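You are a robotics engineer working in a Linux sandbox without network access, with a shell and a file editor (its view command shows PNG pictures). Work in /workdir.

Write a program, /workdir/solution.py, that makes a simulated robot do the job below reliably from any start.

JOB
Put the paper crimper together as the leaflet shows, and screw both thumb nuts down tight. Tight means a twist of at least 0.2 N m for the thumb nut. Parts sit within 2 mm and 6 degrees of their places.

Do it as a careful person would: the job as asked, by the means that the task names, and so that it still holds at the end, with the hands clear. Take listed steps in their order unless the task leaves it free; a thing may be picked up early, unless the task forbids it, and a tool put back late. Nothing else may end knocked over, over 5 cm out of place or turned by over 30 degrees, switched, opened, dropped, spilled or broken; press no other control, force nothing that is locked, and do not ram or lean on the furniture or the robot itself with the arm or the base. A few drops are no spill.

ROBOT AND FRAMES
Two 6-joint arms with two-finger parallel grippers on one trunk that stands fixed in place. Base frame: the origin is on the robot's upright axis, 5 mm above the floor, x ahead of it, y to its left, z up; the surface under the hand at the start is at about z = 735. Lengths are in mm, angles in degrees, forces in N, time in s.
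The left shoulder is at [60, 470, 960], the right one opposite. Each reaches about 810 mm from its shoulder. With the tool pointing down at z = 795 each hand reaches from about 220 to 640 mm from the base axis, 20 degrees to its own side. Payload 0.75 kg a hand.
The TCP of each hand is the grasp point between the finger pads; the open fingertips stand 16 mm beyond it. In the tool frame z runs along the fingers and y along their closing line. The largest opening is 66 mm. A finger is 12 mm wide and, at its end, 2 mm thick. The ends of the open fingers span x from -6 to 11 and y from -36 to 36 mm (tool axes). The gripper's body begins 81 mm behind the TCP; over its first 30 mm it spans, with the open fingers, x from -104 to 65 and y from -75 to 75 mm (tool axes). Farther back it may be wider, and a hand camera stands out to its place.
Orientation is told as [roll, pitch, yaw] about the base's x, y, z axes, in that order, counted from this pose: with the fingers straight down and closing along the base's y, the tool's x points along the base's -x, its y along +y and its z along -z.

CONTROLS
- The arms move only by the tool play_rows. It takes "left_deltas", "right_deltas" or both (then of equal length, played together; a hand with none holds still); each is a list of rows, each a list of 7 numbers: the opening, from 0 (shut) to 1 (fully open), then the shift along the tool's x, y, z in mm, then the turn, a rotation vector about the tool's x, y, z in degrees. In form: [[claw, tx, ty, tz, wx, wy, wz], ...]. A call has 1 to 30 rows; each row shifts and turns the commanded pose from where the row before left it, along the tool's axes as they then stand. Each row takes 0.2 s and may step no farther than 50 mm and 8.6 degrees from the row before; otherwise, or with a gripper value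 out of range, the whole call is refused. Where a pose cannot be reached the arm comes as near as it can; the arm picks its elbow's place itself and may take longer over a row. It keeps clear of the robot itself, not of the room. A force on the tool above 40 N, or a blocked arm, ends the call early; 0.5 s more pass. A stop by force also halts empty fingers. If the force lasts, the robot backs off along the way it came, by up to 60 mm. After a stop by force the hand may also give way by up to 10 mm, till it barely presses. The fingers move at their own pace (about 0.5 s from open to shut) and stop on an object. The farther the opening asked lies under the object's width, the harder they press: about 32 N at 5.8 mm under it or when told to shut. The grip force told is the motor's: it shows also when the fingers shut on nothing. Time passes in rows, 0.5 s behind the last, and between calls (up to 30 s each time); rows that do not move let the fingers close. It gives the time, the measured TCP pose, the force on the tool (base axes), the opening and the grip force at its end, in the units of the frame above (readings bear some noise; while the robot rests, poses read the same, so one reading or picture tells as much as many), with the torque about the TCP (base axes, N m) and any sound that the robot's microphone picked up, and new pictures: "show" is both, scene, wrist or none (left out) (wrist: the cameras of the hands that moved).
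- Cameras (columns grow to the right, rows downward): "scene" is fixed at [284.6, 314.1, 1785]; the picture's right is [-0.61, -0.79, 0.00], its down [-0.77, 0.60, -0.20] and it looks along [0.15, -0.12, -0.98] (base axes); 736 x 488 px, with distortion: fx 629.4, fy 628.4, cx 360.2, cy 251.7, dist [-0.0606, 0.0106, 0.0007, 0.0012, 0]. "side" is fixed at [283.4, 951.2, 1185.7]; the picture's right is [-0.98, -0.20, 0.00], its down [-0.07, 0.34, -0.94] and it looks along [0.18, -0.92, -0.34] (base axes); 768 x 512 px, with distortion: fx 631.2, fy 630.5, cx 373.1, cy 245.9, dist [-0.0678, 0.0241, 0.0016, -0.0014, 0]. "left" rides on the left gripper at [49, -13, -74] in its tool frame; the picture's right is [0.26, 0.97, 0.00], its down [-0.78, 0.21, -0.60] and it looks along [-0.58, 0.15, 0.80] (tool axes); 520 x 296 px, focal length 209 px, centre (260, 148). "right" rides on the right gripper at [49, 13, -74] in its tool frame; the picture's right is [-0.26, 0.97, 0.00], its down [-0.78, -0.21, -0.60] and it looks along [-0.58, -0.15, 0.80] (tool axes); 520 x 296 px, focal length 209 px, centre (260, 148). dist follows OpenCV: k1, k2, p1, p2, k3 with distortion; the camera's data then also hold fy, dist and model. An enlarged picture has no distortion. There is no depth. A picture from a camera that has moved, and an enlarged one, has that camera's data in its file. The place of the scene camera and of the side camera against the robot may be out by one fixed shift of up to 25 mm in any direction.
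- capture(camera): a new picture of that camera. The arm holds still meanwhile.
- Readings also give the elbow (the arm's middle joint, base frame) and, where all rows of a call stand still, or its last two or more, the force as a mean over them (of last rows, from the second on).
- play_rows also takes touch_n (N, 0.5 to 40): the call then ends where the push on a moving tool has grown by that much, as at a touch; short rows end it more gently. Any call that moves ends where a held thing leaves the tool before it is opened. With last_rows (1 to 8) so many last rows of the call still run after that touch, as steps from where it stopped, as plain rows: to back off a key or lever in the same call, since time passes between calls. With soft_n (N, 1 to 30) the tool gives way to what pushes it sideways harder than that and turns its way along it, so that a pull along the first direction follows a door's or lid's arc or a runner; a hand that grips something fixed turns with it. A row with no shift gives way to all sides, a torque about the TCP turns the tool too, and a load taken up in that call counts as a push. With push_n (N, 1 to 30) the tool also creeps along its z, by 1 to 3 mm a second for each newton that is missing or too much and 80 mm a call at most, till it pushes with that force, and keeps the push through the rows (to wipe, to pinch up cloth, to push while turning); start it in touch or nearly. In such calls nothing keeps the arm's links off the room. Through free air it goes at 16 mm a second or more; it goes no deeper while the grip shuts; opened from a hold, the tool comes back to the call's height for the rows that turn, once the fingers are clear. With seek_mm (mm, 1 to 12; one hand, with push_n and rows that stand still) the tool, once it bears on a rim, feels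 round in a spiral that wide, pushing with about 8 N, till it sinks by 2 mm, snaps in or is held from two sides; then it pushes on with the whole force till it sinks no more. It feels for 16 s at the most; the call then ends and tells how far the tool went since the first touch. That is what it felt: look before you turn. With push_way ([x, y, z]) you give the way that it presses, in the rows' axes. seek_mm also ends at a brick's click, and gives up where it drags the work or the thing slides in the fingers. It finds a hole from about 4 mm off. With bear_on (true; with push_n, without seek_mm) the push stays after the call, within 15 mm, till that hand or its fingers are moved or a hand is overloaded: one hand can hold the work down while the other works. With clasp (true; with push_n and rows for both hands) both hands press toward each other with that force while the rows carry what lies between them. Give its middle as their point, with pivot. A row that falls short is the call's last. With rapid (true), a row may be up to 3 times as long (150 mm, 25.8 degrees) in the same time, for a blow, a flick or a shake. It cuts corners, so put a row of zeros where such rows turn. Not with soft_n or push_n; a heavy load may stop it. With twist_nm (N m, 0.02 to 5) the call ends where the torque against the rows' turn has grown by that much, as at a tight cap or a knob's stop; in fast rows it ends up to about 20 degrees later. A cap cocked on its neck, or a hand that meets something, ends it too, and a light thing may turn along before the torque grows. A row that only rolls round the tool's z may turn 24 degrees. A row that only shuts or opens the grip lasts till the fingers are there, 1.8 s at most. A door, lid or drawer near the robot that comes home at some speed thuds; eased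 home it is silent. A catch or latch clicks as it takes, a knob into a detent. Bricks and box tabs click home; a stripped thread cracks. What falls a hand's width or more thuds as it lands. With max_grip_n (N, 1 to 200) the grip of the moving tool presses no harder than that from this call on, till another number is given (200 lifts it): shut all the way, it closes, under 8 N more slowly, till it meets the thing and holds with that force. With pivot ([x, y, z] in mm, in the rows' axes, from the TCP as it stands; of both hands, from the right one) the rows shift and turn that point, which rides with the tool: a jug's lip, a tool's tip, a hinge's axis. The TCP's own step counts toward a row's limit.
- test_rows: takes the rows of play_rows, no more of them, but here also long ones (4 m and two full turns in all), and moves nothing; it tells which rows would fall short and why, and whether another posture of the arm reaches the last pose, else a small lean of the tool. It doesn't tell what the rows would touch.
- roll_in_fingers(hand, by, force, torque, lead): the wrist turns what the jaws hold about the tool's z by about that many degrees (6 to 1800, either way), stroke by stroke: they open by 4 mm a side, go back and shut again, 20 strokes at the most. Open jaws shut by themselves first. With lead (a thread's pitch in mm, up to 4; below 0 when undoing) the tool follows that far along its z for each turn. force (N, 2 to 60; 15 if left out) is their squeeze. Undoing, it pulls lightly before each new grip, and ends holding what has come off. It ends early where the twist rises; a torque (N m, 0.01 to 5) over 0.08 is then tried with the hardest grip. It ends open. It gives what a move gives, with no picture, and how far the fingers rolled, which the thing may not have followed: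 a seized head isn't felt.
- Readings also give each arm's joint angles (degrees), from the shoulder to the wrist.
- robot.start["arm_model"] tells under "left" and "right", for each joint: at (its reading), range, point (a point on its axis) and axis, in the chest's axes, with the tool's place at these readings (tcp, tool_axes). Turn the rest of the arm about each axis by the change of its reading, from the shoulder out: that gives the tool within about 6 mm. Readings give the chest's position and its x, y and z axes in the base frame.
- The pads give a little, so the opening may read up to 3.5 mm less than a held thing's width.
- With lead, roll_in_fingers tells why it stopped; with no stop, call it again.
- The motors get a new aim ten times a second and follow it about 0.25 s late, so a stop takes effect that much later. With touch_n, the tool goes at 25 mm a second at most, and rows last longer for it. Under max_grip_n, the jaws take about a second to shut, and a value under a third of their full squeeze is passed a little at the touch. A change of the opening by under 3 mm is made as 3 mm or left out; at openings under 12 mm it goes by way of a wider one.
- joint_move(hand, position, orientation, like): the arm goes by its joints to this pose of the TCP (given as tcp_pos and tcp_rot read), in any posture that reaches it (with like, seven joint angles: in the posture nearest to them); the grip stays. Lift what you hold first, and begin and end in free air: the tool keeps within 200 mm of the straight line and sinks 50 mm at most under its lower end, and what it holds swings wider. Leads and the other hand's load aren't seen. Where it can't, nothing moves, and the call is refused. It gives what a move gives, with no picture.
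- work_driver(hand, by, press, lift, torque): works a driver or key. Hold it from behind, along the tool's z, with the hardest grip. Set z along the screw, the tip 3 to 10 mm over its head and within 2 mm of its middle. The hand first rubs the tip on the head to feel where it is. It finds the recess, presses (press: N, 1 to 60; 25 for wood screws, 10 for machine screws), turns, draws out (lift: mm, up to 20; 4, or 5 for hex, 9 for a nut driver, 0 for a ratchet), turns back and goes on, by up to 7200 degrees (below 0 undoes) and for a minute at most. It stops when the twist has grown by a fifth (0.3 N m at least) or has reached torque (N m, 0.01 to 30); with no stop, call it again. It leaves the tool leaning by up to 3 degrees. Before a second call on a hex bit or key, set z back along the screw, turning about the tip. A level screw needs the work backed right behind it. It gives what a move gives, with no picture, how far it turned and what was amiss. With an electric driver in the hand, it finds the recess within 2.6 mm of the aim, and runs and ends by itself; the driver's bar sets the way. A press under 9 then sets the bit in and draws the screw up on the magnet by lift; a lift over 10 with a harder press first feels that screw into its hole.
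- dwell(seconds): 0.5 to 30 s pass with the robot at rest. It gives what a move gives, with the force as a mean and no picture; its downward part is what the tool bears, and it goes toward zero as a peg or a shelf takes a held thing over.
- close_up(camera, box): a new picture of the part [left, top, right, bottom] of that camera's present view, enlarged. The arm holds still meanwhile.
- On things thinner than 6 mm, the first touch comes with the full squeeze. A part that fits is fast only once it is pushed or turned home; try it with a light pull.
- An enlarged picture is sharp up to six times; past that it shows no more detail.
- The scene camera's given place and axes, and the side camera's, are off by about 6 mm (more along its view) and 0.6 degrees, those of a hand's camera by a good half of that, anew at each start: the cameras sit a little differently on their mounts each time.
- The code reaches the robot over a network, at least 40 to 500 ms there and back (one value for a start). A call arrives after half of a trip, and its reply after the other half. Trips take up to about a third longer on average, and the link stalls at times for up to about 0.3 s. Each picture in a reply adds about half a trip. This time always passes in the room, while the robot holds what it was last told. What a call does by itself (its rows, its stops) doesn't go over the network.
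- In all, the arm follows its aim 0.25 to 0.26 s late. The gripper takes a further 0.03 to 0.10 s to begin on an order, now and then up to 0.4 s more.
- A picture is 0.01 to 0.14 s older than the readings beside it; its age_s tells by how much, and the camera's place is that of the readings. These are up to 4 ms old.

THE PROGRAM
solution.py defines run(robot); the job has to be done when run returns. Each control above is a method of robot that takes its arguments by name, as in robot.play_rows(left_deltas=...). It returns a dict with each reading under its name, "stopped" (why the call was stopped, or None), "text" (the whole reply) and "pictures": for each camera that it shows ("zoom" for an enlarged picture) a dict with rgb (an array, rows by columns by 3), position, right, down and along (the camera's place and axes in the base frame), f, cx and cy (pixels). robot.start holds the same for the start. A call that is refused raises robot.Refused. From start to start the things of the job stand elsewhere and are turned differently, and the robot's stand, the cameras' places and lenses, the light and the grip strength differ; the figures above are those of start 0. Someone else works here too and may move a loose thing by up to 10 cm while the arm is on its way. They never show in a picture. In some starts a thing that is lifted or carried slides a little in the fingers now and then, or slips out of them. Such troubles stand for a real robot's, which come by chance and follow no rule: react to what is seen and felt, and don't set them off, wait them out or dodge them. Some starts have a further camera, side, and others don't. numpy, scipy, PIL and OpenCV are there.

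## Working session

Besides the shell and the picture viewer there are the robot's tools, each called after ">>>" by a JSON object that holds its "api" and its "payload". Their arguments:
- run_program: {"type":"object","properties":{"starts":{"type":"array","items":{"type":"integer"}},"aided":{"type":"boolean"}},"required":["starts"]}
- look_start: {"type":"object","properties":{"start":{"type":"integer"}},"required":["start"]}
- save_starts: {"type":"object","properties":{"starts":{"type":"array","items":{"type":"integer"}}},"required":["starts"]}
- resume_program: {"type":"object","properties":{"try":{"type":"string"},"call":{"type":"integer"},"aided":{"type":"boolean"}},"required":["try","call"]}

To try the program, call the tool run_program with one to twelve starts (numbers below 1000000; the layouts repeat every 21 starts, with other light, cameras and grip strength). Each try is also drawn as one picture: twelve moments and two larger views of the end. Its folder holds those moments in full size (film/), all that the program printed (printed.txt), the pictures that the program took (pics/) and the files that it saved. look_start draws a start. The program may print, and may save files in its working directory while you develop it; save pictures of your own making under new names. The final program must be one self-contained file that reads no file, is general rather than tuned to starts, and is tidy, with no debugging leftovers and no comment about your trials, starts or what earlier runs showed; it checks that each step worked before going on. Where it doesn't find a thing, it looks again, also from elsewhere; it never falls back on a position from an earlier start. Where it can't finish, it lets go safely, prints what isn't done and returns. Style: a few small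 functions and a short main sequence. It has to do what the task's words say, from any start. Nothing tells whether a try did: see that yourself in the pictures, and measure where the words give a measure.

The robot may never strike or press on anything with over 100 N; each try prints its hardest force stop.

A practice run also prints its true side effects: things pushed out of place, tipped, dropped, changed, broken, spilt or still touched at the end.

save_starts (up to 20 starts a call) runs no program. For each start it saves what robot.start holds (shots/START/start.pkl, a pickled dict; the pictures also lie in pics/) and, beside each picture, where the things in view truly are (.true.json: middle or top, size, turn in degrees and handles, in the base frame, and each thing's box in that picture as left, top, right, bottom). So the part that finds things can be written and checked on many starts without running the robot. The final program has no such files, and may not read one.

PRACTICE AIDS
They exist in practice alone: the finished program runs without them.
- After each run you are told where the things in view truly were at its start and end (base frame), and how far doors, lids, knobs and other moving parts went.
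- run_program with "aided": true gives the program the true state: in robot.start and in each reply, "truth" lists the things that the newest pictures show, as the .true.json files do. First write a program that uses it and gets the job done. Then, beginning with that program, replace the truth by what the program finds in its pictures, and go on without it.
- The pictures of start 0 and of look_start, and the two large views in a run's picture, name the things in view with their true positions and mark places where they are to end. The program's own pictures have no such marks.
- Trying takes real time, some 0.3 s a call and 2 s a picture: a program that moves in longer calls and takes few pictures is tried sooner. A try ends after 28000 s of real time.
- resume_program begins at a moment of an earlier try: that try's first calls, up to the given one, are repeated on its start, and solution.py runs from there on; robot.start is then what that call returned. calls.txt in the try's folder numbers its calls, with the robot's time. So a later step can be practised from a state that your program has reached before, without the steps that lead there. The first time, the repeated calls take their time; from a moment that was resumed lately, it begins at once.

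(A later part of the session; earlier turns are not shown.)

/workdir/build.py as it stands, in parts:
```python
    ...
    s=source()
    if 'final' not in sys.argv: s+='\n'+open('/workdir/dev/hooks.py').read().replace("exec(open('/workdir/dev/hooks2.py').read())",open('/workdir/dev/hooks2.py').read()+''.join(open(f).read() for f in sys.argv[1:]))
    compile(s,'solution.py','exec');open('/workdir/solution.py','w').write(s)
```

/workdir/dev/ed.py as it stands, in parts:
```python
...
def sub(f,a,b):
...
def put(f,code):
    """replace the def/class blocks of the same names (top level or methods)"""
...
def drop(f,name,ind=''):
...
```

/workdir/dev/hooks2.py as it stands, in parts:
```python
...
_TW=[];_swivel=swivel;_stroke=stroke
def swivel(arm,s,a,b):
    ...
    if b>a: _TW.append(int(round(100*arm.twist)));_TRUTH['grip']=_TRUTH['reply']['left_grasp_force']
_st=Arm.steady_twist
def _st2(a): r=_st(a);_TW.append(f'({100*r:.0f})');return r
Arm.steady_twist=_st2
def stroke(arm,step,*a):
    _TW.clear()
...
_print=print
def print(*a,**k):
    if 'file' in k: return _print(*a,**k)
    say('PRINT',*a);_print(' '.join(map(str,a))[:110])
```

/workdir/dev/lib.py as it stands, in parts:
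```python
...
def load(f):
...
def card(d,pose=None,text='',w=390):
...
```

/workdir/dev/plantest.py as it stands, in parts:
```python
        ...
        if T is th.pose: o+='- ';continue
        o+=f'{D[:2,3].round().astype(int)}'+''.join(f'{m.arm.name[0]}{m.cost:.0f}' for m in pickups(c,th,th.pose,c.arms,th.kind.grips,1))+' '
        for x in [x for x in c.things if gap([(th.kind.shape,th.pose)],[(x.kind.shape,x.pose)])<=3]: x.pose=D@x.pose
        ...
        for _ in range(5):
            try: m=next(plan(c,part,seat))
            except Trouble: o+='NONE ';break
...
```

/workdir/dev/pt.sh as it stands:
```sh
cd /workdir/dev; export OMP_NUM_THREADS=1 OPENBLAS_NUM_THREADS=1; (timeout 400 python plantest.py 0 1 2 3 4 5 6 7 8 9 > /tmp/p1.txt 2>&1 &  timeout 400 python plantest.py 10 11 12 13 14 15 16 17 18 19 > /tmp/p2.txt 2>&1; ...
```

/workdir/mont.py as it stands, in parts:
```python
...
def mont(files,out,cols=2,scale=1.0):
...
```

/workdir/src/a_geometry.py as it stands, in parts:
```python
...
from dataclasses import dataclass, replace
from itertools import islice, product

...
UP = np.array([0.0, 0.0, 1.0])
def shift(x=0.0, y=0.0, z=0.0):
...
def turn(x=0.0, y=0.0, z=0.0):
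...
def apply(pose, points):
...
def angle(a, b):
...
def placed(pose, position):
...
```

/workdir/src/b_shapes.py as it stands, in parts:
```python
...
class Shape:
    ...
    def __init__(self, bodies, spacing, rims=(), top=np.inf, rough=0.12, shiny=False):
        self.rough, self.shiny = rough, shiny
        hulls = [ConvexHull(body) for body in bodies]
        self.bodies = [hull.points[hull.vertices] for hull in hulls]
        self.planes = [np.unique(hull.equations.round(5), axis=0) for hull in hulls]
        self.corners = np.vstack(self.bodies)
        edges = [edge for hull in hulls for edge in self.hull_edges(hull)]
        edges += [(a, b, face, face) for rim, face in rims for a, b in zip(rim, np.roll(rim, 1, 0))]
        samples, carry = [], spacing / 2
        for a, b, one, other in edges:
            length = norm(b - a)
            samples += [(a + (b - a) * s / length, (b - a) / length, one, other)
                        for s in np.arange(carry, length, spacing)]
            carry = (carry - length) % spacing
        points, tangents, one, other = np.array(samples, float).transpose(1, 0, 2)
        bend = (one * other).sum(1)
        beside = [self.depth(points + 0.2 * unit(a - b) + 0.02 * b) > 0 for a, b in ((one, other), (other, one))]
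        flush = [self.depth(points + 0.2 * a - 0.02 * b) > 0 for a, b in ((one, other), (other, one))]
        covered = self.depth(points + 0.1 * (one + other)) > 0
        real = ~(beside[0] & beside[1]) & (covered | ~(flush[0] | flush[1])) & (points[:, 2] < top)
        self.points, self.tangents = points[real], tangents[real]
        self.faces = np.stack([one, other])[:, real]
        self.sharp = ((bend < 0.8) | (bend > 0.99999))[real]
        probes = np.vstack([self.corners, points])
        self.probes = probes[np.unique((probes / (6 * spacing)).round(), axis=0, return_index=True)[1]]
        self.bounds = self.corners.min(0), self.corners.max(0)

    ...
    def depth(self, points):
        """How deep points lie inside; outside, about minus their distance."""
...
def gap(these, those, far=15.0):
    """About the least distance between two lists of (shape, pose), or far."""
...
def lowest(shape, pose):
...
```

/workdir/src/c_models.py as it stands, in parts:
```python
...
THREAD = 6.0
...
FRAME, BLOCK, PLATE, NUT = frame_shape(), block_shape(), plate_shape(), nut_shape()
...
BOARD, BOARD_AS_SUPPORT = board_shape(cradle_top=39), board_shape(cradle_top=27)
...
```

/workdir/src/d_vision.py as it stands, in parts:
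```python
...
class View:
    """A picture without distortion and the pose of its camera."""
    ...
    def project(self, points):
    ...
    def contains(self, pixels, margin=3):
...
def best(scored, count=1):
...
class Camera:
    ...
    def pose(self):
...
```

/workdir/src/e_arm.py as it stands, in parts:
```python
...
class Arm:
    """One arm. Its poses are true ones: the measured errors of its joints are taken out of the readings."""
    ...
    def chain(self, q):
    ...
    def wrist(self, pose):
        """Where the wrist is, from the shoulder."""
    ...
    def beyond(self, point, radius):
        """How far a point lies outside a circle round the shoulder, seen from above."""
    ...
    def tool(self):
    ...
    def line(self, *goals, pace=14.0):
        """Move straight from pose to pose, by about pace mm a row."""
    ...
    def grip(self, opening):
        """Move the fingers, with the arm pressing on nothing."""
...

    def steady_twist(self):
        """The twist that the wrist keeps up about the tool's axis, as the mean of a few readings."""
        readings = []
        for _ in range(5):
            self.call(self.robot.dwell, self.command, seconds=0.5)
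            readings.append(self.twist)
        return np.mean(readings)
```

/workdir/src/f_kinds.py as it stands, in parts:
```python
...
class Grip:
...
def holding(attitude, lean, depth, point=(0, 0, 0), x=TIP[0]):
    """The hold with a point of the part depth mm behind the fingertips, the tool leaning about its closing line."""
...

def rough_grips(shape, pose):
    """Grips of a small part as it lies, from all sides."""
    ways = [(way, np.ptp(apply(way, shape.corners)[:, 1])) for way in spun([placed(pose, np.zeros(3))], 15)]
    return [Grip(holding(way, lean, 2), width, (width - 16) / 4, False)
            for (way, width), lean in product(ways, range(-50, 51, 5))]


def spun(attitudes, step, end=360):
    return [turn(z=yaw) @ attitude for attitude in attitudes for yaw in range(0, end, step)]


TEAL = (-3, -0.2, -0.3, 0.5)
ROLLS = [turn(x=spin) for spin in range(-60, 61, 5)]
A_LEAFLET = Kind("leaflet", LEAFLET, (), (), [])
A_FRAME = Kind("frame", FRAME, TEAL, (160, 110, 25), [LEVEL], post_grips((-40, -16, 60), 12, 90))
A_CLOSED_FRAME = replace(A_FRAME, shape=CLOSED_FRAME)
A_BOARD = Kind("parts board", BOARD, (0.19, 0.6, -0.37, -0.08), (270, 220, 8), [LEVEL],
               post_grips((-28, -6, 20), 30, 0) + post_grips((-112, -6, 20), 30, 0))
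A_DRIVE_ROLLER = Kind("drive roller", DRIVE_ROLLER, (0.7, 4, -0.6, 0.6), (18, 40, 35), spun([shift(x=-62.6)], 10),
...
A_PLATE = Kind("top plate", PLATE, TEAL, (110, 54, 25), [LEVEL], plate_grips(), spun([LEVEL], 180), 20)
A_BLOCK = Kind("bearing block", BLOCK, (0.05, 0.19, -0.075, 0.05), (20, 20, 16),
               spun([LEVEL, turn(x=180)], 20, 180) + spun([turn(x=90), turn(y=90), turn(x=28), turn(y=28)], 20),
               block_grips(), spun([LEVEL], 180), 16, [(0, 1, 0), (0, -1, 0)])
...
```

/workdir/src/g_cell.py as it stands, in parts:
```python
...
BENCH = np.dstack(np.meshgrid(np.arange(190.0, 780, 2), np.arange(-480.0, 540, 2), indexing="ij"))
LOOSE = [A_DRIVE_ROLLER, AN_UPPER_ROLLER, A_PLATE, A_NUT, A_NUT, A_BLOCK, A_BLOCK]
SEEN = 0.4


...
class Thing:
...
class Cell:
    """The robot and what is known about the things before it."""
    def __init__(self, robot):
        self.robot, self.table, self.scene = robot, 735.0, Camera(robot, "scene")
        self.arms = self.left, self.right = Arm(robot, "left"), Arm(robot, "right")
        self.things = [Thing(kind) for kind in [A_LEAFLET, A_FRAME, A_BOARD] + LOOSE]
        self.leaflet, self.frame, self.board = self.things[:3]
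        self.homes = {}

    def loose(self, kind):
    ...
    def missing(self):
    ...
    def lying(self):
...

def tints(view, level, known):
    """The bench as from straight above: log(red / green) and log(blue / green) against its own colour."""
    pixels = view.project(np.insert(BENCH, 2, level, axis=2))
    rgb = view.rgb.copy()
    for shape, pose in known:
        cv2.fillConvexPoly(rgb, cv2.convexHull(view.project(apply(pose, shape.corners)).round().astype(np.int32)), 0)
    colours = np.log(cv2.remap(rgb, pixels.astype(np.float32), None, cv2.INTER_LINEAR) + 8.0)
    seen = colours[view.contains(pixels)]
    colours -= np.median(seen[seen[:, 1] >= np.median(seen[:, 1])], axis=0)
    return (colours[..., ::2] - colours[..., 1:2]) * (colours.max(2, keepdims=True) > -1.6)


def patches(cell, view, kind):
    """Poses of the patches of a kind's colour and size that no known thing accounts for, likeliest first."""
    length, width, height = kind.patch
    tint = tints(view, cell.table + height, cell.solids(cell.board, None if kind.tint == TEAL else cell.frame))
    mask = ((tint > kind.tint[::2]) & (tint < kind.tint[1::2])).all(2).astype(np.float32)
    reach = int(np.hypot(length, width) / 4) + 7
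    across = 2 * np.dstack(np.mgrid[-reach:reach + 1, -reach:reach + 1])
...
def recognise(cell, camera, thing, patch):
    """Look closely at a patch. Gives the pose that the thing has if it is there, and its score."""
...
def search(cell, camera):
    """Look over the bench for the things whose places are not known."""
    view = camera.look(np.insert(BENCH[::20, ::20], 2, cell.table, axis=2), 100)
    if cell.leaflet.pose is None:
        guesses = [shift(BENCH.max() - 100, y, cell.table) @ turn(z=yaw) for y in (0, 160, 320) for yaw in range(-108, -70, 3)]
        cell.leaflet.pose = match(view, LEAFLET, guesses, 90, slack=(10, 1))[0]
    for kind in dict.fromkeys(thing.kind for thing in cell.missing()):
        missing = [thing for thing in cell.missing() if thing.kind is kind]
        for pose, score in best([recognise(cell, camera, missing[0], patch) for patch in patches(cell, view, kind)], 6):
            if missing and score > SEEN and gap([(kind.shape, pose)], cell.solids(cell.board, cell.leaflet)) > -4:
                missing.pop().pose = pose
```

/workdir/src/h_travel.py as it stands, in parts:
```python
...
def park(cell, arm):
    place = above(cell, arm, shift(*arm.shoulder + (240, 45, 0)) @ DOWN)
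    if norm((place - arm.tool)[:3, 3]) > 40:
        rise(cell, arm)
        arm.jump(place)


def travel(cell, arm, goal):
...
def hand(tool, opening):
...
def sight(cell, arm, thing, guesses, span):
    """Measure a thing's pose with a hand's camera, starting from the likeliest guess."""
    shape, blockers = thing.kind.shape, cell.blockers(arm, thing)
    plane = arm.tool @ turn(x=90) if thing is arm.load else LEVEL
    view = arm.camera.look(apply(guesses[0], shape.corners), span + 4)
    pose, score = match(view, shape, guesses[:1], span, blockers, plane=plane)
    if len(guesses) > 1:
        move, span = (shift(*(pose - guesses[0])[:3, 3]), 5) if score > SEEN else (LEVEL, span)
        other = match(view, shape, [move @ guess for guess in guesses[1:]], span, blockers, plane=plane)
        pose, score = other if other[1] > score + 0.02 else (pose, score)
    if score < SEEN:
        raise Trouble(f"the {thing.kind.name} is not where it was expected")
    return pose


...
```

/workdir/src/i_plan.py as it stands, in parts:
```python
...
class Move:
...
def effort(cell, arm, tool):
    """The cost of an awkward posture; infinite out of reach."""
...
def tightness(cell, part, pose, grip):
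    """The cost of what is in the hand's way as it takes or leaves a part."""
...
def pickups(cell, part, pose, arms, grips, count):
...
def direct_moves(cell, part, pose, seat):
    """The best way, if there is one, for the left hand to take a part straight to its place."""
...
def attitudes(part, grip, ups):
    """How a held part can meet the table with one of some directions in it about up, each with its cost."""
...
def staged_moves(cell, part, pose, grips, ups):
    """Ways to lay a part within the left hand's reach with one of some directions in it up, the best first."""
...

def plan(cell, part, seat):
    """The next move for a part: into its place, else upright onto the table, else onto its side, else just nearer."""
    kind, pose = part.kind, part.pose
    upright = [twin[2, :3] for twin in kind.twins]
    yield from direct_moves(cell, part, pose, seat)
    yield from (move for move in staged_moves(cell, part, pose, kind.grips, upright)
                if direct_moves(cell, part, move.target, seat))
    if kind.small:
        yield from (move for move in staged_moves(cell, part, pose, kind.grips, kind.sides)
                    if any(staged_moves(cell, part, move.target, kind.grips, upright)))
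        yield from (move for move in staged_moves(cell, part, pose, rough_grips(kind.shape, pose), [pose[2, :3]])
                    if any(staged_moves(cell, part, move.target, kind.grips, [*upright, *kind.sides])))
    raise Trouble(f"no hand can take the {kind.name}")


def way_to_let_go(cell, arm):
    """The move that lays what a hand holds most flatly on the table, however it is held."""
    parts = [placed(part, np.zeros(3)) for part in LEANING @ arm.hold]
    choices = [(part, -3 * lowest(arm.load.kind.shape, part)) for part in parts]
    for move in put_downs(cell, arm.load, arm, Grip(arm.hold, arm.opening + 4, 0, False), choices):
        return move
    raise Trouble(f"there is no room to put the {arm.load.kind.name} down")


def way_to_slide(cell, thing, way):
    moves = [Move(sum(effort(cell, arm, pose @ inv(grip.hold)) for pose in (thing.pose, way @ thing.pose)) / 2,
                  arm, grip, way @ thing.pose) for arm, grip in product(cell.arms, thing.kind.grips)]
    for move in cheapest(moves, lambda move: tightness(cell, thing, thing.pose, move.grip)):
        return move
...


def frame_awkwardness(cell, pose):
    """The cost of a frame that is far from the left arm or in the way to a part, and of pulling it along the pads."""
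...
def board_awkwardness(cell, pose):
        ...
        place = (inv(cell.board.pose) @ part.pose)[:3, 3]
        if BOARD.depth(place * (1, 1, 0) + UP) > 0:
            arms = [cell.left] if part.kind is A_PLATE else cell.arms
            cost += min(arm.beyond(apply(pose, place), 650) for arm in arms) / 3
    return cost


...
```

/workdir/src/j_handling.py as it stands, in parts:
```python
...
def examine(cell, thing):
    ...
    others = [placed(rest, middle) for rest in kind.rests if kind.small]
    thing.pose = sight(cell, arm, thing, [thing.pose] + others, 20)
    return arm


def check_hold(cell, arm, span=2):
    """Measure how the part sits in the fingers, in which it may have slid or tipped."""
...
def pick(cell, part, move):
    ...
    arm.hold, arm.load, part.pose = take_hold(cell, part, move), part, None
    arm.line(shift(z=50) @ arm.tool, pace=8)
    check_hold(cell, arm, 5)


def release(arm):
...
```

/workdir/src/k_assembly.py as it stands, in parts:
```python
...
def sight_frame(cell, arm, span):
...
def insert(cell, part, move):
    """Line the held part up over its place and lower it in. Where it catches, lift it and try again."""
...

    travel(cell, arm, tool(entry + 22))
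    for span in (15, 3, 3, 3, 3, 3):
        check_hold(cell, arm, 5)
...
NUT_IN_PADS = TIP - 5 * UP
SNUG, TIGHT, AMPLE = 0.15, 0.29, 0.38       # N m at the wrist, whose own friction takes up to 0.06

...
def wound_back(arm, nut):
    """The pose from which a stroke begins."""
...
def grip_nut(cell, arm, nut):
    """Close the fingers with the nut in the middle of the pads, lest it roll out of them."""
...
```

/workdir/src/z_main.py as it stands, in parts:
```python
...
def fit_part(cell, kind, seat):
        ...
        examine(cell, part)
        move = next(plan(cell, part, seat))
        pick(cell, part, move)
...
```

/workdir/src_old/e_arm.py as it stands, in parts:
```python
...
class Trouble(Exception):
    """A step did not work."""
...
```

```bash
cd /workdir
for s in 1 2 17; do echo == $s; grep -E "STROKE" runs/025_start$s/log.txt | cut -d' ' -f3- | sed -n 7,11p; done; grep -E "STROKE|STOP" runs/025_start17/log.txt | grep -B1 -A1 STOP | cut -c1-100; sed -n '/STEP fit_part bearing/,$p' runs/025_start9/log.txt | grep -E "FAILED|PICK|block:|INSERT|SET_" | cut -c1-150 | head -24
```

```text
== 1
20 10 8 4 10 6 12 12 6 7 11 6 5 20 (12) 21 (13) 29 (21) grip 22.9
2 26 (18) 29 (21) 28 (19) 16 25 (18) 10 20 (16) 10 12 10 8 8 17 15 30 (20) 29 (17) 33 (24) 34 (21) 21 21 grip 23.2
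2 19 (14) 28 (19) 24 (16) 30 (23) 28 (24) 19 19 24 (21) 15 17 16 7 3 1 13 19 29 (21) 26 (16) 32 (25) 34 (21) grip 23.6
2 10 19 (15) 29 (21) 23 (16) 27 (19) 31 (24) 28 (24) 28 (22) 26 (21) 14 17 15 14 8 9 6 14 21 (19) 22 (17) 28 (18) grip 22.6
2 4 8 18 (18) 15 (15) 25 (18) 33 (25) 25 (21) 28 (21) 28 (24) 25 (22) 22 15 19 17 17 4 0 3 19 20 grip 23.5
== 2
20 6 5 6 9 2 8 0 5 2 8 2 13 (8) 32 (18) grip 30.0
2 25 (15) 14 (9) 14 (10) 18 (15) 4 19 (13) 19 (11) 22 (15) 35 (21) 34 (18) 37 (21) 40 (24) 35 (22) 43 (24) 39 (25) 38 (23) 27 (18) 33 (20) 28 (17) 26 (18) grip 30.0
2 35 (23) 35 (20) 33 (20) 35 (26) 21 30 (20) 27 (23) 20 18 18 16 2 12 21 28 (19) 32 (21) 42 (28) 42 (27) 41 (28) 40 (28) grip 30.3
2 25 (19) 24 (19) 36 (28) 41 (27) 41 (28) 41 (29) 40 (31) 34 (25) 38 (29) 31 (26) 27 26 16 19 12 7 13 21 24 31 (24) grip 30.2
20 2 5 6 3 6 6 6 10 9 -1 2 12 (3) 7 3 4 2 grip 29.7
== 17
20 6 7 2 4 8 5 -2 7 5 5 6 5 25 (15) grip 22.9
2 24 (15) 14 (12) 16 (12) 15 (9) 14 (10) 9 -4 10 10 15 (9) 24 (14) 29 (20) 32 (17) 29 (16) 24 (15) 29 (18) 25 (16) 24 (18) 17 16 grip 23.0
2 22 (14) 21 (18) 31 (17) 24 (18) 22 (19) 11 17 (16) 12 7 5 6 5 11 15 17 (16) 30 (21) 29 (17) 19 (19) 28 (19) 22 (17) grip 22.8
2 24 (19) 27 (17) 25 (18) 28 (21) 26 (17) 21 (19) 21 (21) 17 12 13 13 9 13 1 8 13 24 (21) 31 (21) 26 (18) 31 (22) grip 22.8
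2 13 (7) 16 (18) 28 (17) 27 (20) 30 (24) 23 (19) 25 (18) 21 (15) 21 (19) 16 18 14 6 12 -1 4 14 25 (21) 22 (17) 27 (20) grip 23.6
[2864] STROKE 2 24 (24) 12 16 20 14 15 6 3 11 8 20 24 (19) 25 (19) 33 (29) 21 31 (27) 17 16 14 12 gr
[2890] play_rows STOP stopped in row 4 (left hand): the held thing left the tool; the commanded pose
[2890] STROKE 20 12 (10) 10 -2 4 grip 23.4
[2911] play_rows STOP stopped in row 1 (left hand): the held thing left the tool; the commanded pose
[2911] STROKE 20 1 11 9 9 grip 22.1
[248] PICK bearing block: [587.3 -93.1 745.2] yaw 64.1 tilt 0.3 err [-2.7 -1.1 -2.8] true yaw 64.0 tilt 0 | right lean 20 w 27 cost 14 final False t 3
[265]   sight FAILED bearing block dbg 128 0.25
[282]    bearing block: [ 381.8 -124.8  740.8] yaw -25.0 tilt 90.4 err [-4.2  0.2 -1.2] true yaw 34.0 tilt 90
[282]    bearing block: MISSING
[282] SET_DOWN [320.   20.  738.8] yaw 79.1 tilt 0.3 t 407.3
[285]   sight FAILED bearing block dbg 145 0.39
[294] PICK bearing block: [322.6  20.9 738.2] yaw 57.1 tilt 0.5 err [-0.4  0.9 -1.8] true yaw 57.0 tilt 0 | left lean 5 w 20 cost 0 final True t 441.9
[311] INSERT open 18.4 slip [-0.1  0.7 -0.6  0.2 -0.2  0.1] t 475.9
[332] PICK bearing block: [ 383.9 -123.5  739.5] yaw 92.3 tilt 90.1 err [-2.1  1.5 -2.5] true yaw 34.0 tilt 90 | right lean 30 w 23 cost 24 final Fals
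[347] SET_DOWN [320.   20.  740.7] yaw 167.3 tilt 90.1 t 539.1
[360] PICK bearing block: [323.6  21.8 739.5] yaw 140.2 tilt 90.1 err [-0.4  1.8 -2.5] true yaw 96.0 tilt 90 | left lean 0 w 17 cost 1 final False t 5
[375] SET_DOWN [320.  290.  740.7] yaw 110.2 tilt 90.1 t 596.8
[387] PICK bearing block: [320.2 288.8 741.1] yaw 94.7 tilt 90.1 err [-0.8  0.8 -0.9] true yaw 67.0 tilt 90 | left lean 0 w 18 cost 0 final False t 62
[391]   sight FAILED bearing block dbg 180 0.04
[408]    bearing block: [ 475.8 -480.5  741.6] yaw 73.2 tilt 29.3 err [ -55.2 -700.5  -79.4] true yaw 86.0 tilt 3
[411]   sight FAILED bearing block dbg 197 0.09
[428]    bearing block: MISSING
[432]   sight FAILED bearing block dbg 214 0.35
[442]    bearing block: [620.3 278.2 742.1] yaw 54.1 tilt 91.7 err [ 89.3  58.2 -78.9] true yaw 86.0 tilt 3
[446]   sight FAILED bearing block dbg 222 0.16
[463]    bearing block: [696.1 121.1 740. ] yaw -83.6 tilt 23.9 err [165.1 -98.9 -81. ] true yaw 86.0 tilt 3
[466]   sight FAILED bearing block dbg 239 0.33
[483]    bearing block: [695.1 131.6 740. ] yaw -83.5 tilt 23.9 err [164.1 -88.4 -81. ] true yaw 86.0 tilt 3
[503]    bearing block: MISSING
```

```bash
cd /workdir
cd dev; cat > /tmp/s.py <<'E'
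import sys;sys.path.insert(0,'/workdir/dev')
from lib import *
import re
ims=[]
def add(D,n):
    f=glob.glob(f'{D}/dbg/{n:03d}_*.pkl')[0];d=load(f);ims.append(card(d,text=f"s{D.split('start')[1]} {n} {d['score']:.2f} {d['by'][12:]}",w=300))
for D in sorted(glob.glob('/workdir/runs/'+sys.argv[1])):
    for n in re.findall(r'FAILED.*dbg (\d+)',open(D+'/log.txt').read())[:4]: add(D,int(n))
for a in sys.argv[2:]:
    r,n=a.split(':');add('/workdir/runs/'+r,int(n))
mont(ims,'/workdir/v/a.png',5)
E
cp /tmp/s.py fails.py; python fails.py '02[35]*' 025_start9:165 025_start9:172 025_start9:179; grep -E "^\[(2[5-6][0-9]|33[2-9]|34[0-9]|3[5-9][0-9])\]" ../runs/025_start9/log.txt | grep -E "examine|check_hold" | cut -c1-120
```

```text
[332]   examine block d163 0.75 moved [ 1.3 -0.5 -2.4 -0.9 -0.3 -0.7] 
[347]   check_hold block d167 0.85 moved [ 0.1  0.   0.7  0.7  0.3 -0.3] 
[351]   check_hold block d169 0.83 moved [ 0.1  0.  -0.1  0.7 -0.2  0.2] 
[360]   examine block d171 0.65 moved [ 1.2  1.8 -0.3 -0.2 -0.2 -0.2] 
[375]   check_hold block d175 0.58 moved [-0.8 -3.  -0.3  7.7 -1.  -0.9] 
[379]   check_hold block d177 0.64 moved [-0.2 -0.   0.   0.5 -0.  -0.1] 
[387]   examine block d179 0.76 moved [-0.5 -0.7  0.9 -0.6  0.  -0.2] 
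```

View /workdir/v/a.png

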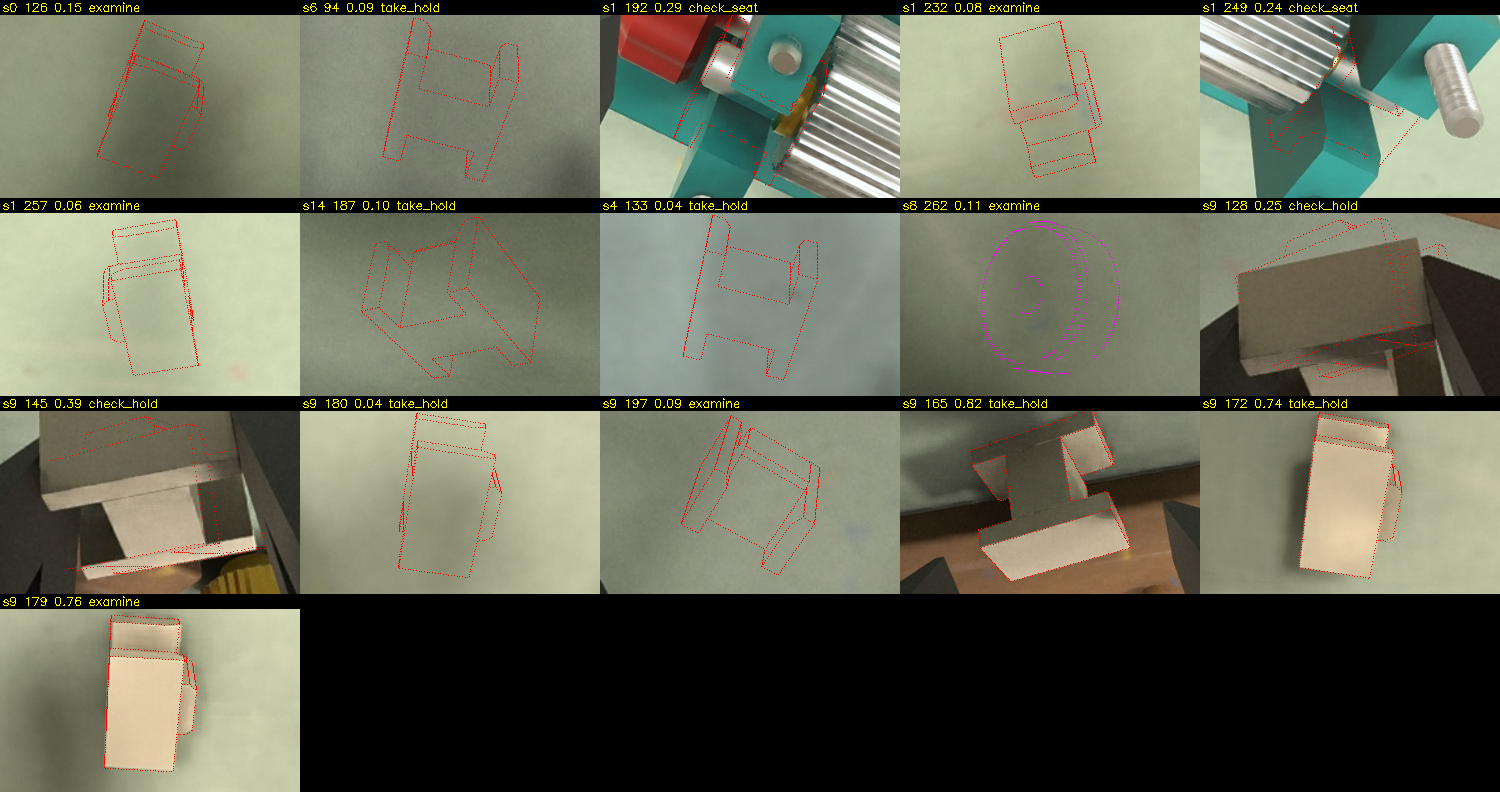

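```bash
cd /workdir; grep -E "search|bearing block:|STEP" runs/025_start1/log.txt | grep -v PICK | cut -c1-130 | sed -n '5,44p' | grep -v search | awk 'NR>8' | head -18; cat > /tmp/t.py <<'E'
import sys;sys.path.insert(0,'/workdir/dev')
from lib import *
def scene(D,call,pt):
    s=pickle.load(open(sorted(glob.glob(D+'/state_*.pkl'),key=lambda f:int(f.split('_')[-1][:-4]))[1],'rb'))
    for f in sorted(glob.glob(D+'/pics/*zoom.json'),key=lambda f:int(os.path.basename(f).split('_')[0])):
        j=json.load(open(f))
        if int(os.path.basename(f).split('_')[0])>=call and j['position'][2]>1500: break
    j['rgb']=cv2.imread(f[:-4]+'png')[:,:,::-1].copy();v=View(j,s['scene']);t=tints(v,s['table']+16,[]);k=np.unravel_index(norm(BENCH-pt,axis=2).argmin(),BENCH.shape[:2])
    print(f[-14:],t[k[0]-2:k[0]+3,k[1]-2:k[1]+3].mean((0,1)),j['rgb'][tuple(v.project([*pt,s['table']+16]).round().astype(int)[::-1])],np.median(j['rgb'].reshape(-1,3),0))
    m=((t>A_BLOCK.tint[::2])&(t<A_BLOCK.tint[1::2])).all(2);top=cv2.remap(j['rgb'],v.project(np.insert(BENCH,2,s['table']+16,axis=2)).astype(np.float32),None,1)[:,:,::-1].copy();mm=top.copy();mm[m]=(255,0,255);cv2.circle(mm,k[::-1],14,(0,0,255));return [top,mm]
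mont(scene('/workdir/runs/025_start9',392,(404,294))+scene('/workdir/runs/025_start1',70,(363,-290)),'/workdir/v/a.png',2)
E
python /tmp/t.py
```

```text
[212]    bearing block: [ 370.4 -289.6  753.2] yaw 3.3 tilt 179.5 err [ 7.4  0.4 -0.8] true yaw -177.0 tilt 180
[278] STEP fit_part upper roller t 409.8
[313]    bearing block: MISSING
[313]    bearing block: [ 370.4 -289.5  753.2] yaw 3.3 tilt 179.5 err [ 7.4  0.5 -0.8] true yaw -177.0 tilt 180
[375] STEP fit_part bearing block t 570.7
[390]    bearing block: [ 714.9 -480.2  757.1] yaw 152.7 tilt 77.8 err [ 243.9 -305.2   -4.9] true yaw 39.0 tilt 0
[475] STEP fit_part bearing block t 754.9
[497]    bearing block: MISSING
[511]    bearing block: [ 570.1 -339.5  757. ] yaw 179.7 tilt 96.9 err [  99.1 -164.5   -5. ] true yaw 39.0 tilt 0
[531]    bearing block: [ 478.4 -174.1  761.1] yaw 38.9 tilt 0.0 err [ 7.4  0.9 -0.9] true yaw 39.0 tilt 0
[586] STEP fit_part top plate t 919.2
[625] STEP fit_part thumb nut t 986.1
[735] STEP screw_down  t 1187.1
[2017] STEP fit_part thumb nut t 2945.7
[2071] STEP screw_down  t 3040.9
[3118] STEP tidy_up  t 4498.1
/443_zoom.json [0.04 0.05] [254 248 217] [156. 155. 119.]
/093_zoom.json [0.03 0.01] [180 173 145] [191. 193. 163.]
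```

View /workdir/v/a.png

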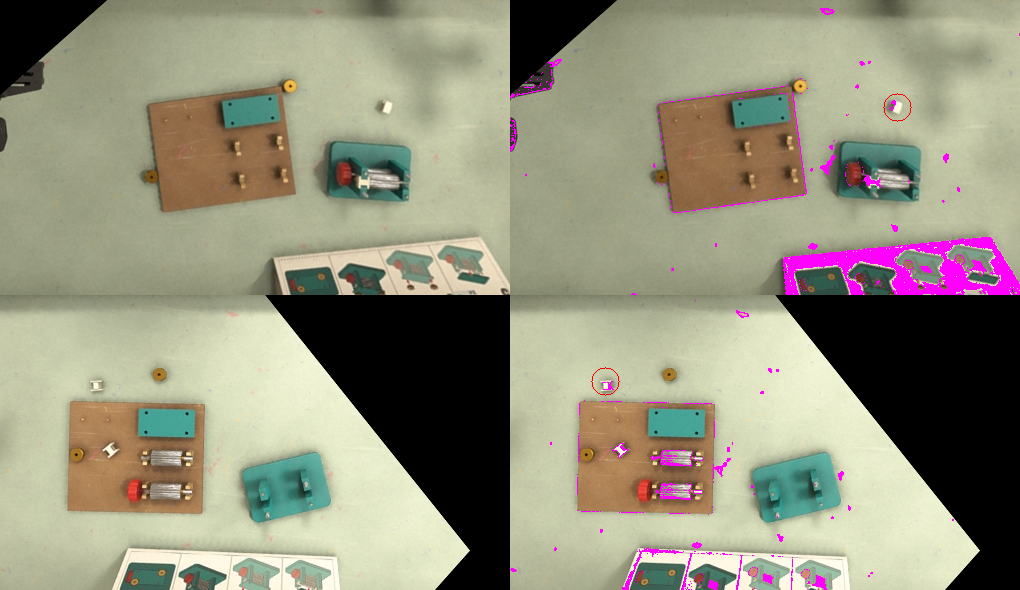

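```bash
cd /workdir; cat > dev/scores.py <<'E'
import sys,glob,pickle,collections,numpy as np
S=collections.defaultdict(list)
for D in glob.glob('/workdir/runs/'+sys.argv[1]):
    B={}
    for f in sorted(glob.glob(D+'/dbg/*.pkl')):
        d=pickle.load(open(f,'rb'));by=d['by'].split('<');k=(d['shape'],by[0]+('H' if d['cam'][2,3]<1500 else '') if by[0]=='recognise' else by[0] if by[0]!='sight' else by[2],d['call']);B[k]=max(B.get(k,0),d['score'])
    for k,v in B.items(): S[k[:2]].append(v)
e=[0,.3,.35,.4,.45,.5,.55,.6,.7,1];print(' '*26,e)
for k in sorted(S): print(f'{k[0]:13}{k[1]:13}',' '.join('%4d'%x if x else '   .' for x in np.histogram(S[k],e)[0]))
E
python dev/scores.py '02[35]*'; grep -h "SLIDE_TO frame" -A22 runs/025_start{1,14}/log.txt | grep -E "SLIDE|STOP|frame:" | cut -c1-90
```

```text
                           [0, 0.3, 0.35, 0.4, 0.45, 0.5, 0.55, 0.6, 0.7, 1]
BLOCK        check_hold       1    .    1    .    .    .    1   13  159
BLOCK        check_seat       2    4    .    .    .    .    .    1   24
BLOCK        examine          8    1    .    1    .    .    .    1   53
BLOCK        recognise      208   24   31   16   11    .    .    9  103
BLOCK        recogniseH      13    1    1   11    8    1    1    .    .
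BLOCK        take_hold        4    .    .    .    .    .    .    7   93
BOARD        examine          .    .    .    .    .    .    .    .   16
BOARD        recognise        .    .    .    .    .    .    .    .  109
CLOSED_FRAME recognise        3    .    .    2    .    1    .   10   20
CLOSED_FRAME sight_frame      .    .    .    .    .    .    .    1   21
DRIVE_ROLLER check_hold       .    .    .    .    1    6   12   60    .
DRIVE_ROLLER check_seat       .    .    .    .    .    4    7    2    .
DRIVE_ROLLER examine          .    .    .    .    1    9   10    1    .
DRIVE_ROLLER recognise       90   12    .    3    3   25   20    .    .
DRIVE_ROLLER take_hold        .    .    .    .    5   17   17    3    .
FRAME        examine          .    .    .    .    .    .    .    .   17
FRAME        recognise       76    .    .    .    .    .    1   12   63
FRAME        sight_frame      .    .    .    .    .    .    .    1   62
FRAME        sightings        .    .    2    1    .    .    .    .   51
FRAME        take_hold        .    .    .    .    .    .    .    .   22
LEAFLET      search           .    .    .    .   42    5   27   21   14
NUT          check_hold       .    .    .    .    .    .    .    .  132
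NUT          check_seat       .    .    .    .    .    .    .    .   22
NUT          examine          1    .    .    .    .    .    .    2   45
NUT          grip_nut         .    .    .    .    .    .    .    .  949
NUT          recognise        .    .    .    .    .    .    .   30  137
NUT          screw_down       .    .    .    .    .    .    .    .   38
NUT          take_hold        .    .    .    .    .    .    .    3   91
PLATE        check_hold       .    .    .    .    .    .    .    2   73
PLATE        check_seat       .    .    .    .    .    .    .    .   11
PLATE        examine          .    .    .    .    .    .    .    .   22
PLATE        recognise       24   60   17   51    .    .    .    .   76
PLATE        sightings        .    .    .    .    .    .    1    .  103
PLATE        take_hold        .    .    .    .    .    .    .    .   36
UPPER_ROLLER check_hold       .    .    .    .    .    2   22   51    .
UPPER_ROLLER check_seat       .    .    .    .    .    2    5    6    .
UPPER_ROLLER examine          .    .    .    .    1    1    1   11    4
UPPER_ROLLER recognise      214    6    .    .    2    3    1   43    3
UPPER_ROLLER take_hold        .    .    .    3    4    5    6   18    .
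[95] SLIDE_TO frame [-82.5 142.9] t 104.3
[108] play_rows STOP stopped in row 16 (left hand): the held thing left the tool; the comm
[134]    frame: [535.2 138.1 744.4] yaw -94.4 tilt 0.0 err [ 9.2  2.1 -1.2] true yaw -94.0
[134] SLIDE_TO frame [-31.1 115.9] t 156.1
[147] play_rows STOP stopped in row 27 (left hand): the held thing left the tool; the comm
[173]    frame: [505.8 226.5 744.4] yaw -119.5 tilt 0.0 err [ 7.8  3.5 -1.2] true yaw -120
[173] SLIDE_TO parts board [-23.3  86.9] t 210.1
[212]    frame: [505.8 226.5 744.4] yaw -119.5 tilt 0.0 err [ 7.8  3.5 -1.2] true yaw -120
[278] SLIDE_TO frame [  0. 135.] t 409.8
[291] play_rows STOP stopped in row 20 (left hand): the held thing left the tool; the comm
[313]    frame: [503.4 283.7 744.4] yaw -128.1 tilt 0.0 err [ 8.4  4.7 -1.2] true yaw -128
[104] SLIDE_TO frame [-27.2 101.4] t 125.0
[148]    frame: [510.4 269.3 744. ] yaw -82.3 tilt 0.0 err [-0.6  6.3 -2.6] true yaw -83.0
[148] SLIDE_TO parts board [-60.   0.] t 186.1
[192]    frame: [510.4 269.3 744. ] yaw -82.3 tilt 0.0 err [-0.6  6.3 -2.6] true yaw -83.0
```

```bash
cd /workdir; cat >> dev/lib.py <<'E'
def state(f):
    s=pickle.load(open('/workdir/runs/'+f+'.pkl','rb'))
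    class R: start={**s['reply'],**s['start'],'pictures':s['plain']}
    c=Cell(R);c.table=s['table'];c.scene.mount=s['scene']
    c.things=[Thing(globals()[k],p,q) for k,p,q in s['things']];c.leaflet,c.frame,c.board=c.things[:3];c.homes={c.things[k]:p for k,p in s['homes'].items()}
    for a,v in zip(c.arms,s['arms']): a.errors,a.trim,a.claw,a.command,a.camera.mount,k,a.hold=v;a.load=None if k is None else c.things[k]
    return c
E
cd dev; python - <<'E'
from lib import *
c=state('025_start1/state_278')
for p in c.lying(): print(p.kind.name,p.pose[:3,3],round(gap([(FRAME,c.frame.pose)],[(p.kind.shape,p.pose)],25),1))
print([round(frame_awkwardness(c,shift(y=y)@c.frame.pose),1) for y in (0,30,60,90,135)])
E
```

```text
upper roller [492.24 -58.04 776.59] 25
top plate [423.73 -60.91 768.61] 25
thumb nut [ 485.93 -240.8   761.11] 25
thumb nut [ 348.17 -162.5   753.11] 25
bearing block [550.73 181.59 766.04] -1.9
bearing block [ 370.39 -289.55  753.24] 25
[np.float64(38.1), np.float64(26.6), np.float64(14.6), np.float64(8.9), np.float64(0.9)]
```

```bash
cd /workdir; python - <<'E'
import sys;sys.path.insert(0,'dev')
from ed import *
sub('src/h_travel.py','(240, 45, 0)','(240, 45 * (arm is cell.left), 0)')
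sub('src/g_cell.py','SEEN = 0.4\n','')
put('src/g_cell.py','''
def tints(view, level, known):
    """The bench as from straight above: log(red / green) and log(blue / green) against its own colour.

    Known solids are left out, and small spots that outshine the bench count as white.
    """
    pixels = view.project(np.insert(BENCH, 2, level, axis=2))
    rgb = view.rgb.copy()
    for shape, pose in known:
        cv2.fillConvexPoly(rgb, cv2.convexHull(view.project(apply(pose, shape.corners)).round().astype(np.int32)), 0)
    rgb = cv2.remap(rgb, pixels.astype(np.float32), None, cv2.INTER_LINEAR)
    colours = np.log(rgb + 8.0)
    seen = colours[view.contains(pixels)]
    colours -= np.median(seen[seen[:, 1] >= np.median(seen[:, 1])], axis=0)
    tint = (colours[..., ::2] - colours[..., 1:2]) * (colours.max(2, keepdims=True) > -1.6)
    tint[((colours > 0.03) & (rgb > 1.12 * cv2.medianBlur(rgb, 31))).all(2)] = WHITE
    return tint
''')
sub('src/f_kinds.py','TEAL = (-3, -0.2, -0.3, 0.5)','TEAL, WHITE = (-3, -0.2, -0.3, 0.5), (0.1, 0.0)')
sub('src/b_shapes.py','self.rough, self.shiny = rough, shiny','self.rough, self.shiny = rough, shiny\n        self.likely, self.certain = (0.35, 0.37) if shiny else (0.45, 0.57)     # scores of a fit')
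sub('src/g_cell.py','''        for pose, score in best([recognise(cell, camera, missing[0], patch) for patch in patches(cell, view, kind)], 6):
            if missing and score > SEEN and gap(''','''        for pose, score in best([recognise(cell, camera, missing[0], patch) for patch in patches(cell, view, kind)], 6):
            if camera is cell.scene and any(norm(pose[:2, 3] - spot) < 12 for spot in cell.empty_spots):
                continue
            if missing and score > kind.shape.certain and gap(''')
sub('src/g_cell.py','        self.homes = {}\n','        self.homes, self.empty_spots = {}, []\n')
sub('src/h_travel.py','if score > SEEN else','if score > shape.likely else')
sub('src/h_travel.py','if score < SEEN:','if score < shape.likely:')
sub('src/j_handling.py','''    thing.pose = sight(cell, arm, thing, [thing.pose] + others, 20)
''','''    cell.empty_spots.append(thing.pose[:2, 3])
    thing.pose = sight(cell, arm, thing, [thing.pose] + others, 20)
    cell.empty_spots.pop()
''')
sub('src/j_handling.py','''    arm.line(shift(z=50) @ arm.tool, pace=8)
    check_hold(cell, arm, 5)
''','''    arm.line(shift(z=50) @ arm.tool, pace=8)
''')
sub('src/k_assembly.py','''    travel(cell, arm, tool(entry + 22))
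''','''    check_hold(cell, arm, 5)
    travel(cell, arm, tool(entry + 22))
''')
put('src/f_kinds.py','''
def post_grips(width, yaw, *points):
    """Grips by which the frame or the board can be slid over the table, at points in their order of preference."""
    return [Grip(holding(turn(z=yaw + side), lean, 0, point), width, 8 * rank, False)
            for (rank, point), side, lean in product(enumerate(points), (0, 180), range(-45, 46, 5))]
''')
sub('src/f_kinds.py','post_grips((-40, -16, 60), 12, 90))','post_grips(12, 90, (-40, 0, 28), (-40, 16, 60), (-40, -16, 60)))')
sub('src/f_kinds.py','post_grips((-28, -6, 20), 30, 0) + post_grips((-112, -6, 20), 30, 0))','post_grips(30, 0, (-30, -6, 20), (-110, -6, 20)))')
sub('src/i_plan.py','Move(sum(effort','Move(grip.cost + sum(effort')
sub('src/i_plan.py','''        if BOARD.depth(place * (1, 1, 0) + UP) > 0:
            arms = [cell.left] if part.kind is A_PLATE else cell.arms
            cost += min(arm.beyond(apply(pose, place), 650) for arm in arms) / 3
''','''        if BOARD.depth(place * (1, 1, 0) + UP) > 0 and not part.kind.small:
            arms, reach = ([cell.left], 655) if part.kind is A_PLATE else (cell.arms, 672)
            cost += min(arm.beyond(apply(pose, place), reach) for arm in arms) ** 2 / 70
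''')
drop('src/e_arm.py','steady_twist','    ')
sub('src/k_assembly.py','SNUG, TIGHT, AMPLE = 0.15, 0.29, 0.38 ','SNUG, TIGHT, AMPLE = 0.18, 0.27, 0.36 ')
put('src/k_assembly.py','''
def stroke(arm, step, most, enough, count):
    """Turn the nut step by step till the twist is enough, then open and turn back.

    Gives the hardest twist that was felt, as a mean over count steps.
    """
    start, readings, twist, turned = arm.tool, [], 0.0, 0
    while turned < most and twist < enough:
        swivel(arm, start, turned, turned + step)
        turned += step
        readings.append(arm.twist)
        twist = max(twist, sum(readings[-count:]) / count)
    arm.grip(40)
    swivel(arm, start, turned, 0)
    return twist


def screw_down(cell, seat):
    """Run a nut down in long strokes till it is snug, then tighten it in short, slow ones."""
    arm, twist = cell.left, 0.0
    nut = min((thing for thing in cell.things if thing.seat is not None), key=lambda it: norm((it.seat - seat)[:3, 3]))
    nut.pose = cell.frame.pose @ seat @ shift(z=THREAD / 2)
    travel(cell, arm, shift(z=20) @ wound_back(arm, nut))
    nut.pose = sight(cell, arm, nut, [nut.pose], 10)
    arm.grip(40)
    for _ in range(14):
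        grip_nut(cell, arm, nut)
        if twist < SNUG:
            twist = stroke(arm, 20, 320, SNUG, 1)
        elif (twist := stroke(arm, 3, 48, AMPLE, 3)) >= TIGHT:
            break
    else:
        raise Trouble("the thumb nut does not get tight")
    release(arm)
    sight_frame(cell, arm, 10)
    if (inv(cell.frame.pose @ seat) @ sight(cell, arm, nut, [nut.pose], 5))[2, 3] > 2:
        raise Trouble("the thumb nut is tight, but not down on the plate")
    print(f"A thumb nut is down, with {twist:.2f} N m at the wrist.")
''')
s=open('dev/hooks2.py').read().replace("_st=Arm.steady_twist\ndef _st2(a): r=_st(a);_TW.append(f'({100*r:.0f})');return r\nArm.steady_twist=_st2\n","").replace("_print(' '.join(map(str,a))[:110])","'Trouble' in str(a) or _print(' '.join(map(str,a))[:40])");open('dev/hooks2.py','w').write(s)
E
python build.py; cd dev; python - <<'E'
from lib import *
c=state('025_start9/state_'+str(max(int(f.split('_')[-1][:-4]) for f in glob.glob('/workdir/runs/025_start9/state*'))))
p=c.loose(A_BLOCK)[0];p.pose=load(glob.glob('/workdir/runs/025_start9/dbg/171*pkl')[0])['pose'];k=p.kind;print(p.pose,lowest(BLOCK,p.pose)-c.table)
ch=[g for g in k.grips if attitudes(p,g,k.sides)];print(len(ch))
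for g in ch:
    e=[effort(c,a,p.pose@inv(g.hold)) for a in c.arms]
    if min(e)<1e9: print(g.width,np.round(e),round(angle(-(p.pose@inv(g.hold))[:3,2],UP)),tightness(c,p,p.pose,g),round(min(lowest(*s) for s in hand(p.pose@inv(g.hold),27))-c.table,1))
E
```

```text
[[ -0.     0.99   0.1  323.63]
 [  0.     0.1   -0.99  21.83]
 [ -1.    -0.    -0.   739.43]
 [  0.     0.     0.     1.  ]] -1.232921094369999
276
16 [8. 8.] 55 inf -34.5
16 [6. 6.] 50 inf -22.3
16 [5. 5.] 45 inf -9.8
16 [4. 4.] 40 inf 2.9
16 [3. 3.] 35 inf 4.1
16 [3. 3.] 30 inf 4.4
16 [ 6. inf] 30 11.490995912818127 4.4
16 [5. 5.] 40 inf 3.9
16 [6. 6.] 45 inf 3.7
16 [7. 7.] 50 inf 3.5
16 [9. 9.] 55 inf -1.3
```

```bash
cd /workdir; python - <<'E'
import sys;sys.path.insert(0,'dev')
from ed import *
put('src/f_kinds.py','''
def rough_grips(shape, pose):
    """Grips of a small part as it lies, from all sides."""
    def width(way):
        return np.ptp(apply(way, shape.corners)[:, 1])

    narrowest = min(spun([placed(pose, np.zeros(3))], 1, 180), key=width)
    return [Grip(holding(way, lean, 2), width(way), (width(way) - width(narrowest)) / 2, False)
            for way, lean in product(spun([narrowest], 15), range(-50, 51, 5))]
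''')
put('src/i_plan.py','''
def plan(cell, part, seat):
    """The next move for a part: into its place, else upright onto the table, else onto its side, else just elsewhere."""
    kind, upright = part.kind, [twin[2, :3] for twin in part.kind.twins]

    def direct(pose):
        return direct_moves(cell, part, pose, seat)

    def righting(pose):
        return staged_moves(cell, part, pose, kind.grips, upright)

    def tipping(pose):
        return staged_moves(cell, part, pose, kind.grips, kind.sides)

    def shifting(pose):
        return staged_moves(cell, part, pose, rough_grips(kind.shape, pose), [pose[2, :3]])

    for move in direct(part.pose):
        return move
    pairs = [(righting, direct), (tipping, righting), (shifting, lambda pose: chain(righting(pose), tipping(pose)))]
    for first, second in pairs if kind.small else pairs[:1]:
        ways = ((move, -move.cost - after.cost) for move in first(part.pose) for after in islice(second(move.target), 1))
        for move, _ in best(islice(ways, 2 if first is righting else 8)):
            return move
    raise Trouble(f"no hand can take the {kind.name}")
''')
sub('src/a_geometry.py','import islice','import chain, islice')
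sub('src/z_main.py','next(plan(cell, part, seat))','plan(cell, part, seat)')
sub('dev/plantest.py','next(plan(c,part,seat))','plan(c,part,seat)')
sub('dev/plantest.py',"for m in pickups(c,th,th.pose,c.arms,th.kind.grips,1))","for m in [way_to_slide(c,th,D)])")
E
python build.py;bash dev/pt.sh 2>&1 | sed -E 's/\| n.*//; s/>[0-9]+//g' | cut -c1-230
```

```text
0 5s [-16  58]l8 - | r L20(7) | r L20(2) | b R10(1) L0(0) | b R10(2) L0(0) | p L5(3) 
1 8s [-82 143]l6 [ 0 75]r1 | r R22(4) L4(0) | r R18(2) L0(0) | b R40(20) L0(0) | b R0(1) L10(1) | p L30(11) 
2 4s - - | r L25(11) | r L20(2) | b R5(3) L0(0) | b L15(6) | p L0(3) 
3 5s - - | r L20(2) | r L10(1) | b L20(12) | b R15(2) L0(0) | p L0(2) 
4 12s - [-26  15]r7 | r L29(9) L4(0) | r L20(6) | b R15(3) L10(1) | b R0(0) L10(1) | p L15(4) 
5 7s - - | r L25(6) L4(0) | r L20(4) | b R0(0) L10(1) | b R0(0) L10(1) | p L10(3) 
6 5s - - | r L25(11) | r L20(2) | b L10(1) | b R11(5) L10(1) | p L0(3) 
7 6s [ 0 60]l8 - | r L29(10) L4(0) | r L20(5) | b R0(0) L10(1) | b L0(0) | p L15(4) 
8 15s [-64  64]l6 [-30   0]r4 | r R25(8) L4(0) | r R22(3) L0(0) | b L15(4) | b R35(18) L52(19) L40(19) L0(1) | p L30(10) 
9 10s - - | r L25(7) L4(0) | r L20(3) | b R45(27) L10(1) | b R34(6) L10(1) | p L10(3) 
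10 6s - - | r L25(8) L4(1) | r L20(3) | b R30(14) L10(1) | b L5(0) | p L10(4) 
11 8s [-16  58]l8 - | r R25(7) L4(0) | r R22(2) L0(0) | b R0(0) L10(1) | b R20(8) L10(1) | p L20(6) 
12 6s [-38  65]l8 - | r L29(10) L4(0) | r L25(6) | b R35(13) L0(0) | b L31(9) | p L15(5) 
13 6s [-35 130]l8 [-42 -42]r6 | r R29(10) L4(0) | r R22(3) L0(0) | b L10(1) | b L20(5) | p L30(11) 
14 11s [-31 116]l6 [-45   0]r3 | r R22(4) L4(0) | r R16(1) L5(0) | b L40(22) L0(0) | b R5(2) L10(1) | p L25(8) 
15 5s [ 0 90]l8 [  0 105]l13 | r L29(10) L4(1) | r L20(6) | b L10(1) | b L0(0) | p L15(5) 
16 7s [-52  91]l6 [-29   8]r3 | r R25(8) L6(1) | r R22(3) L5(1) | b R15(3) L5(0) | b R0(0) L10(1) | p L30(11) 
17 13s - [-12  43]l13 | r L25(10) L4(0) | r L20(3) | b R25(8) R47(20) L40(20) L5(1) | b L5(0) | p L10(4) 
18 7s [-30  52]l6 - | r L29(11) L4(0) | r L25(9) | b R0(0) L10(1) | b R5(7) L5(0) | p L15(5) 
19 8s - - | r L20(7) | r L20(2) | b L30(15) L11(1) | b L0(0) | p L0(2) 
```

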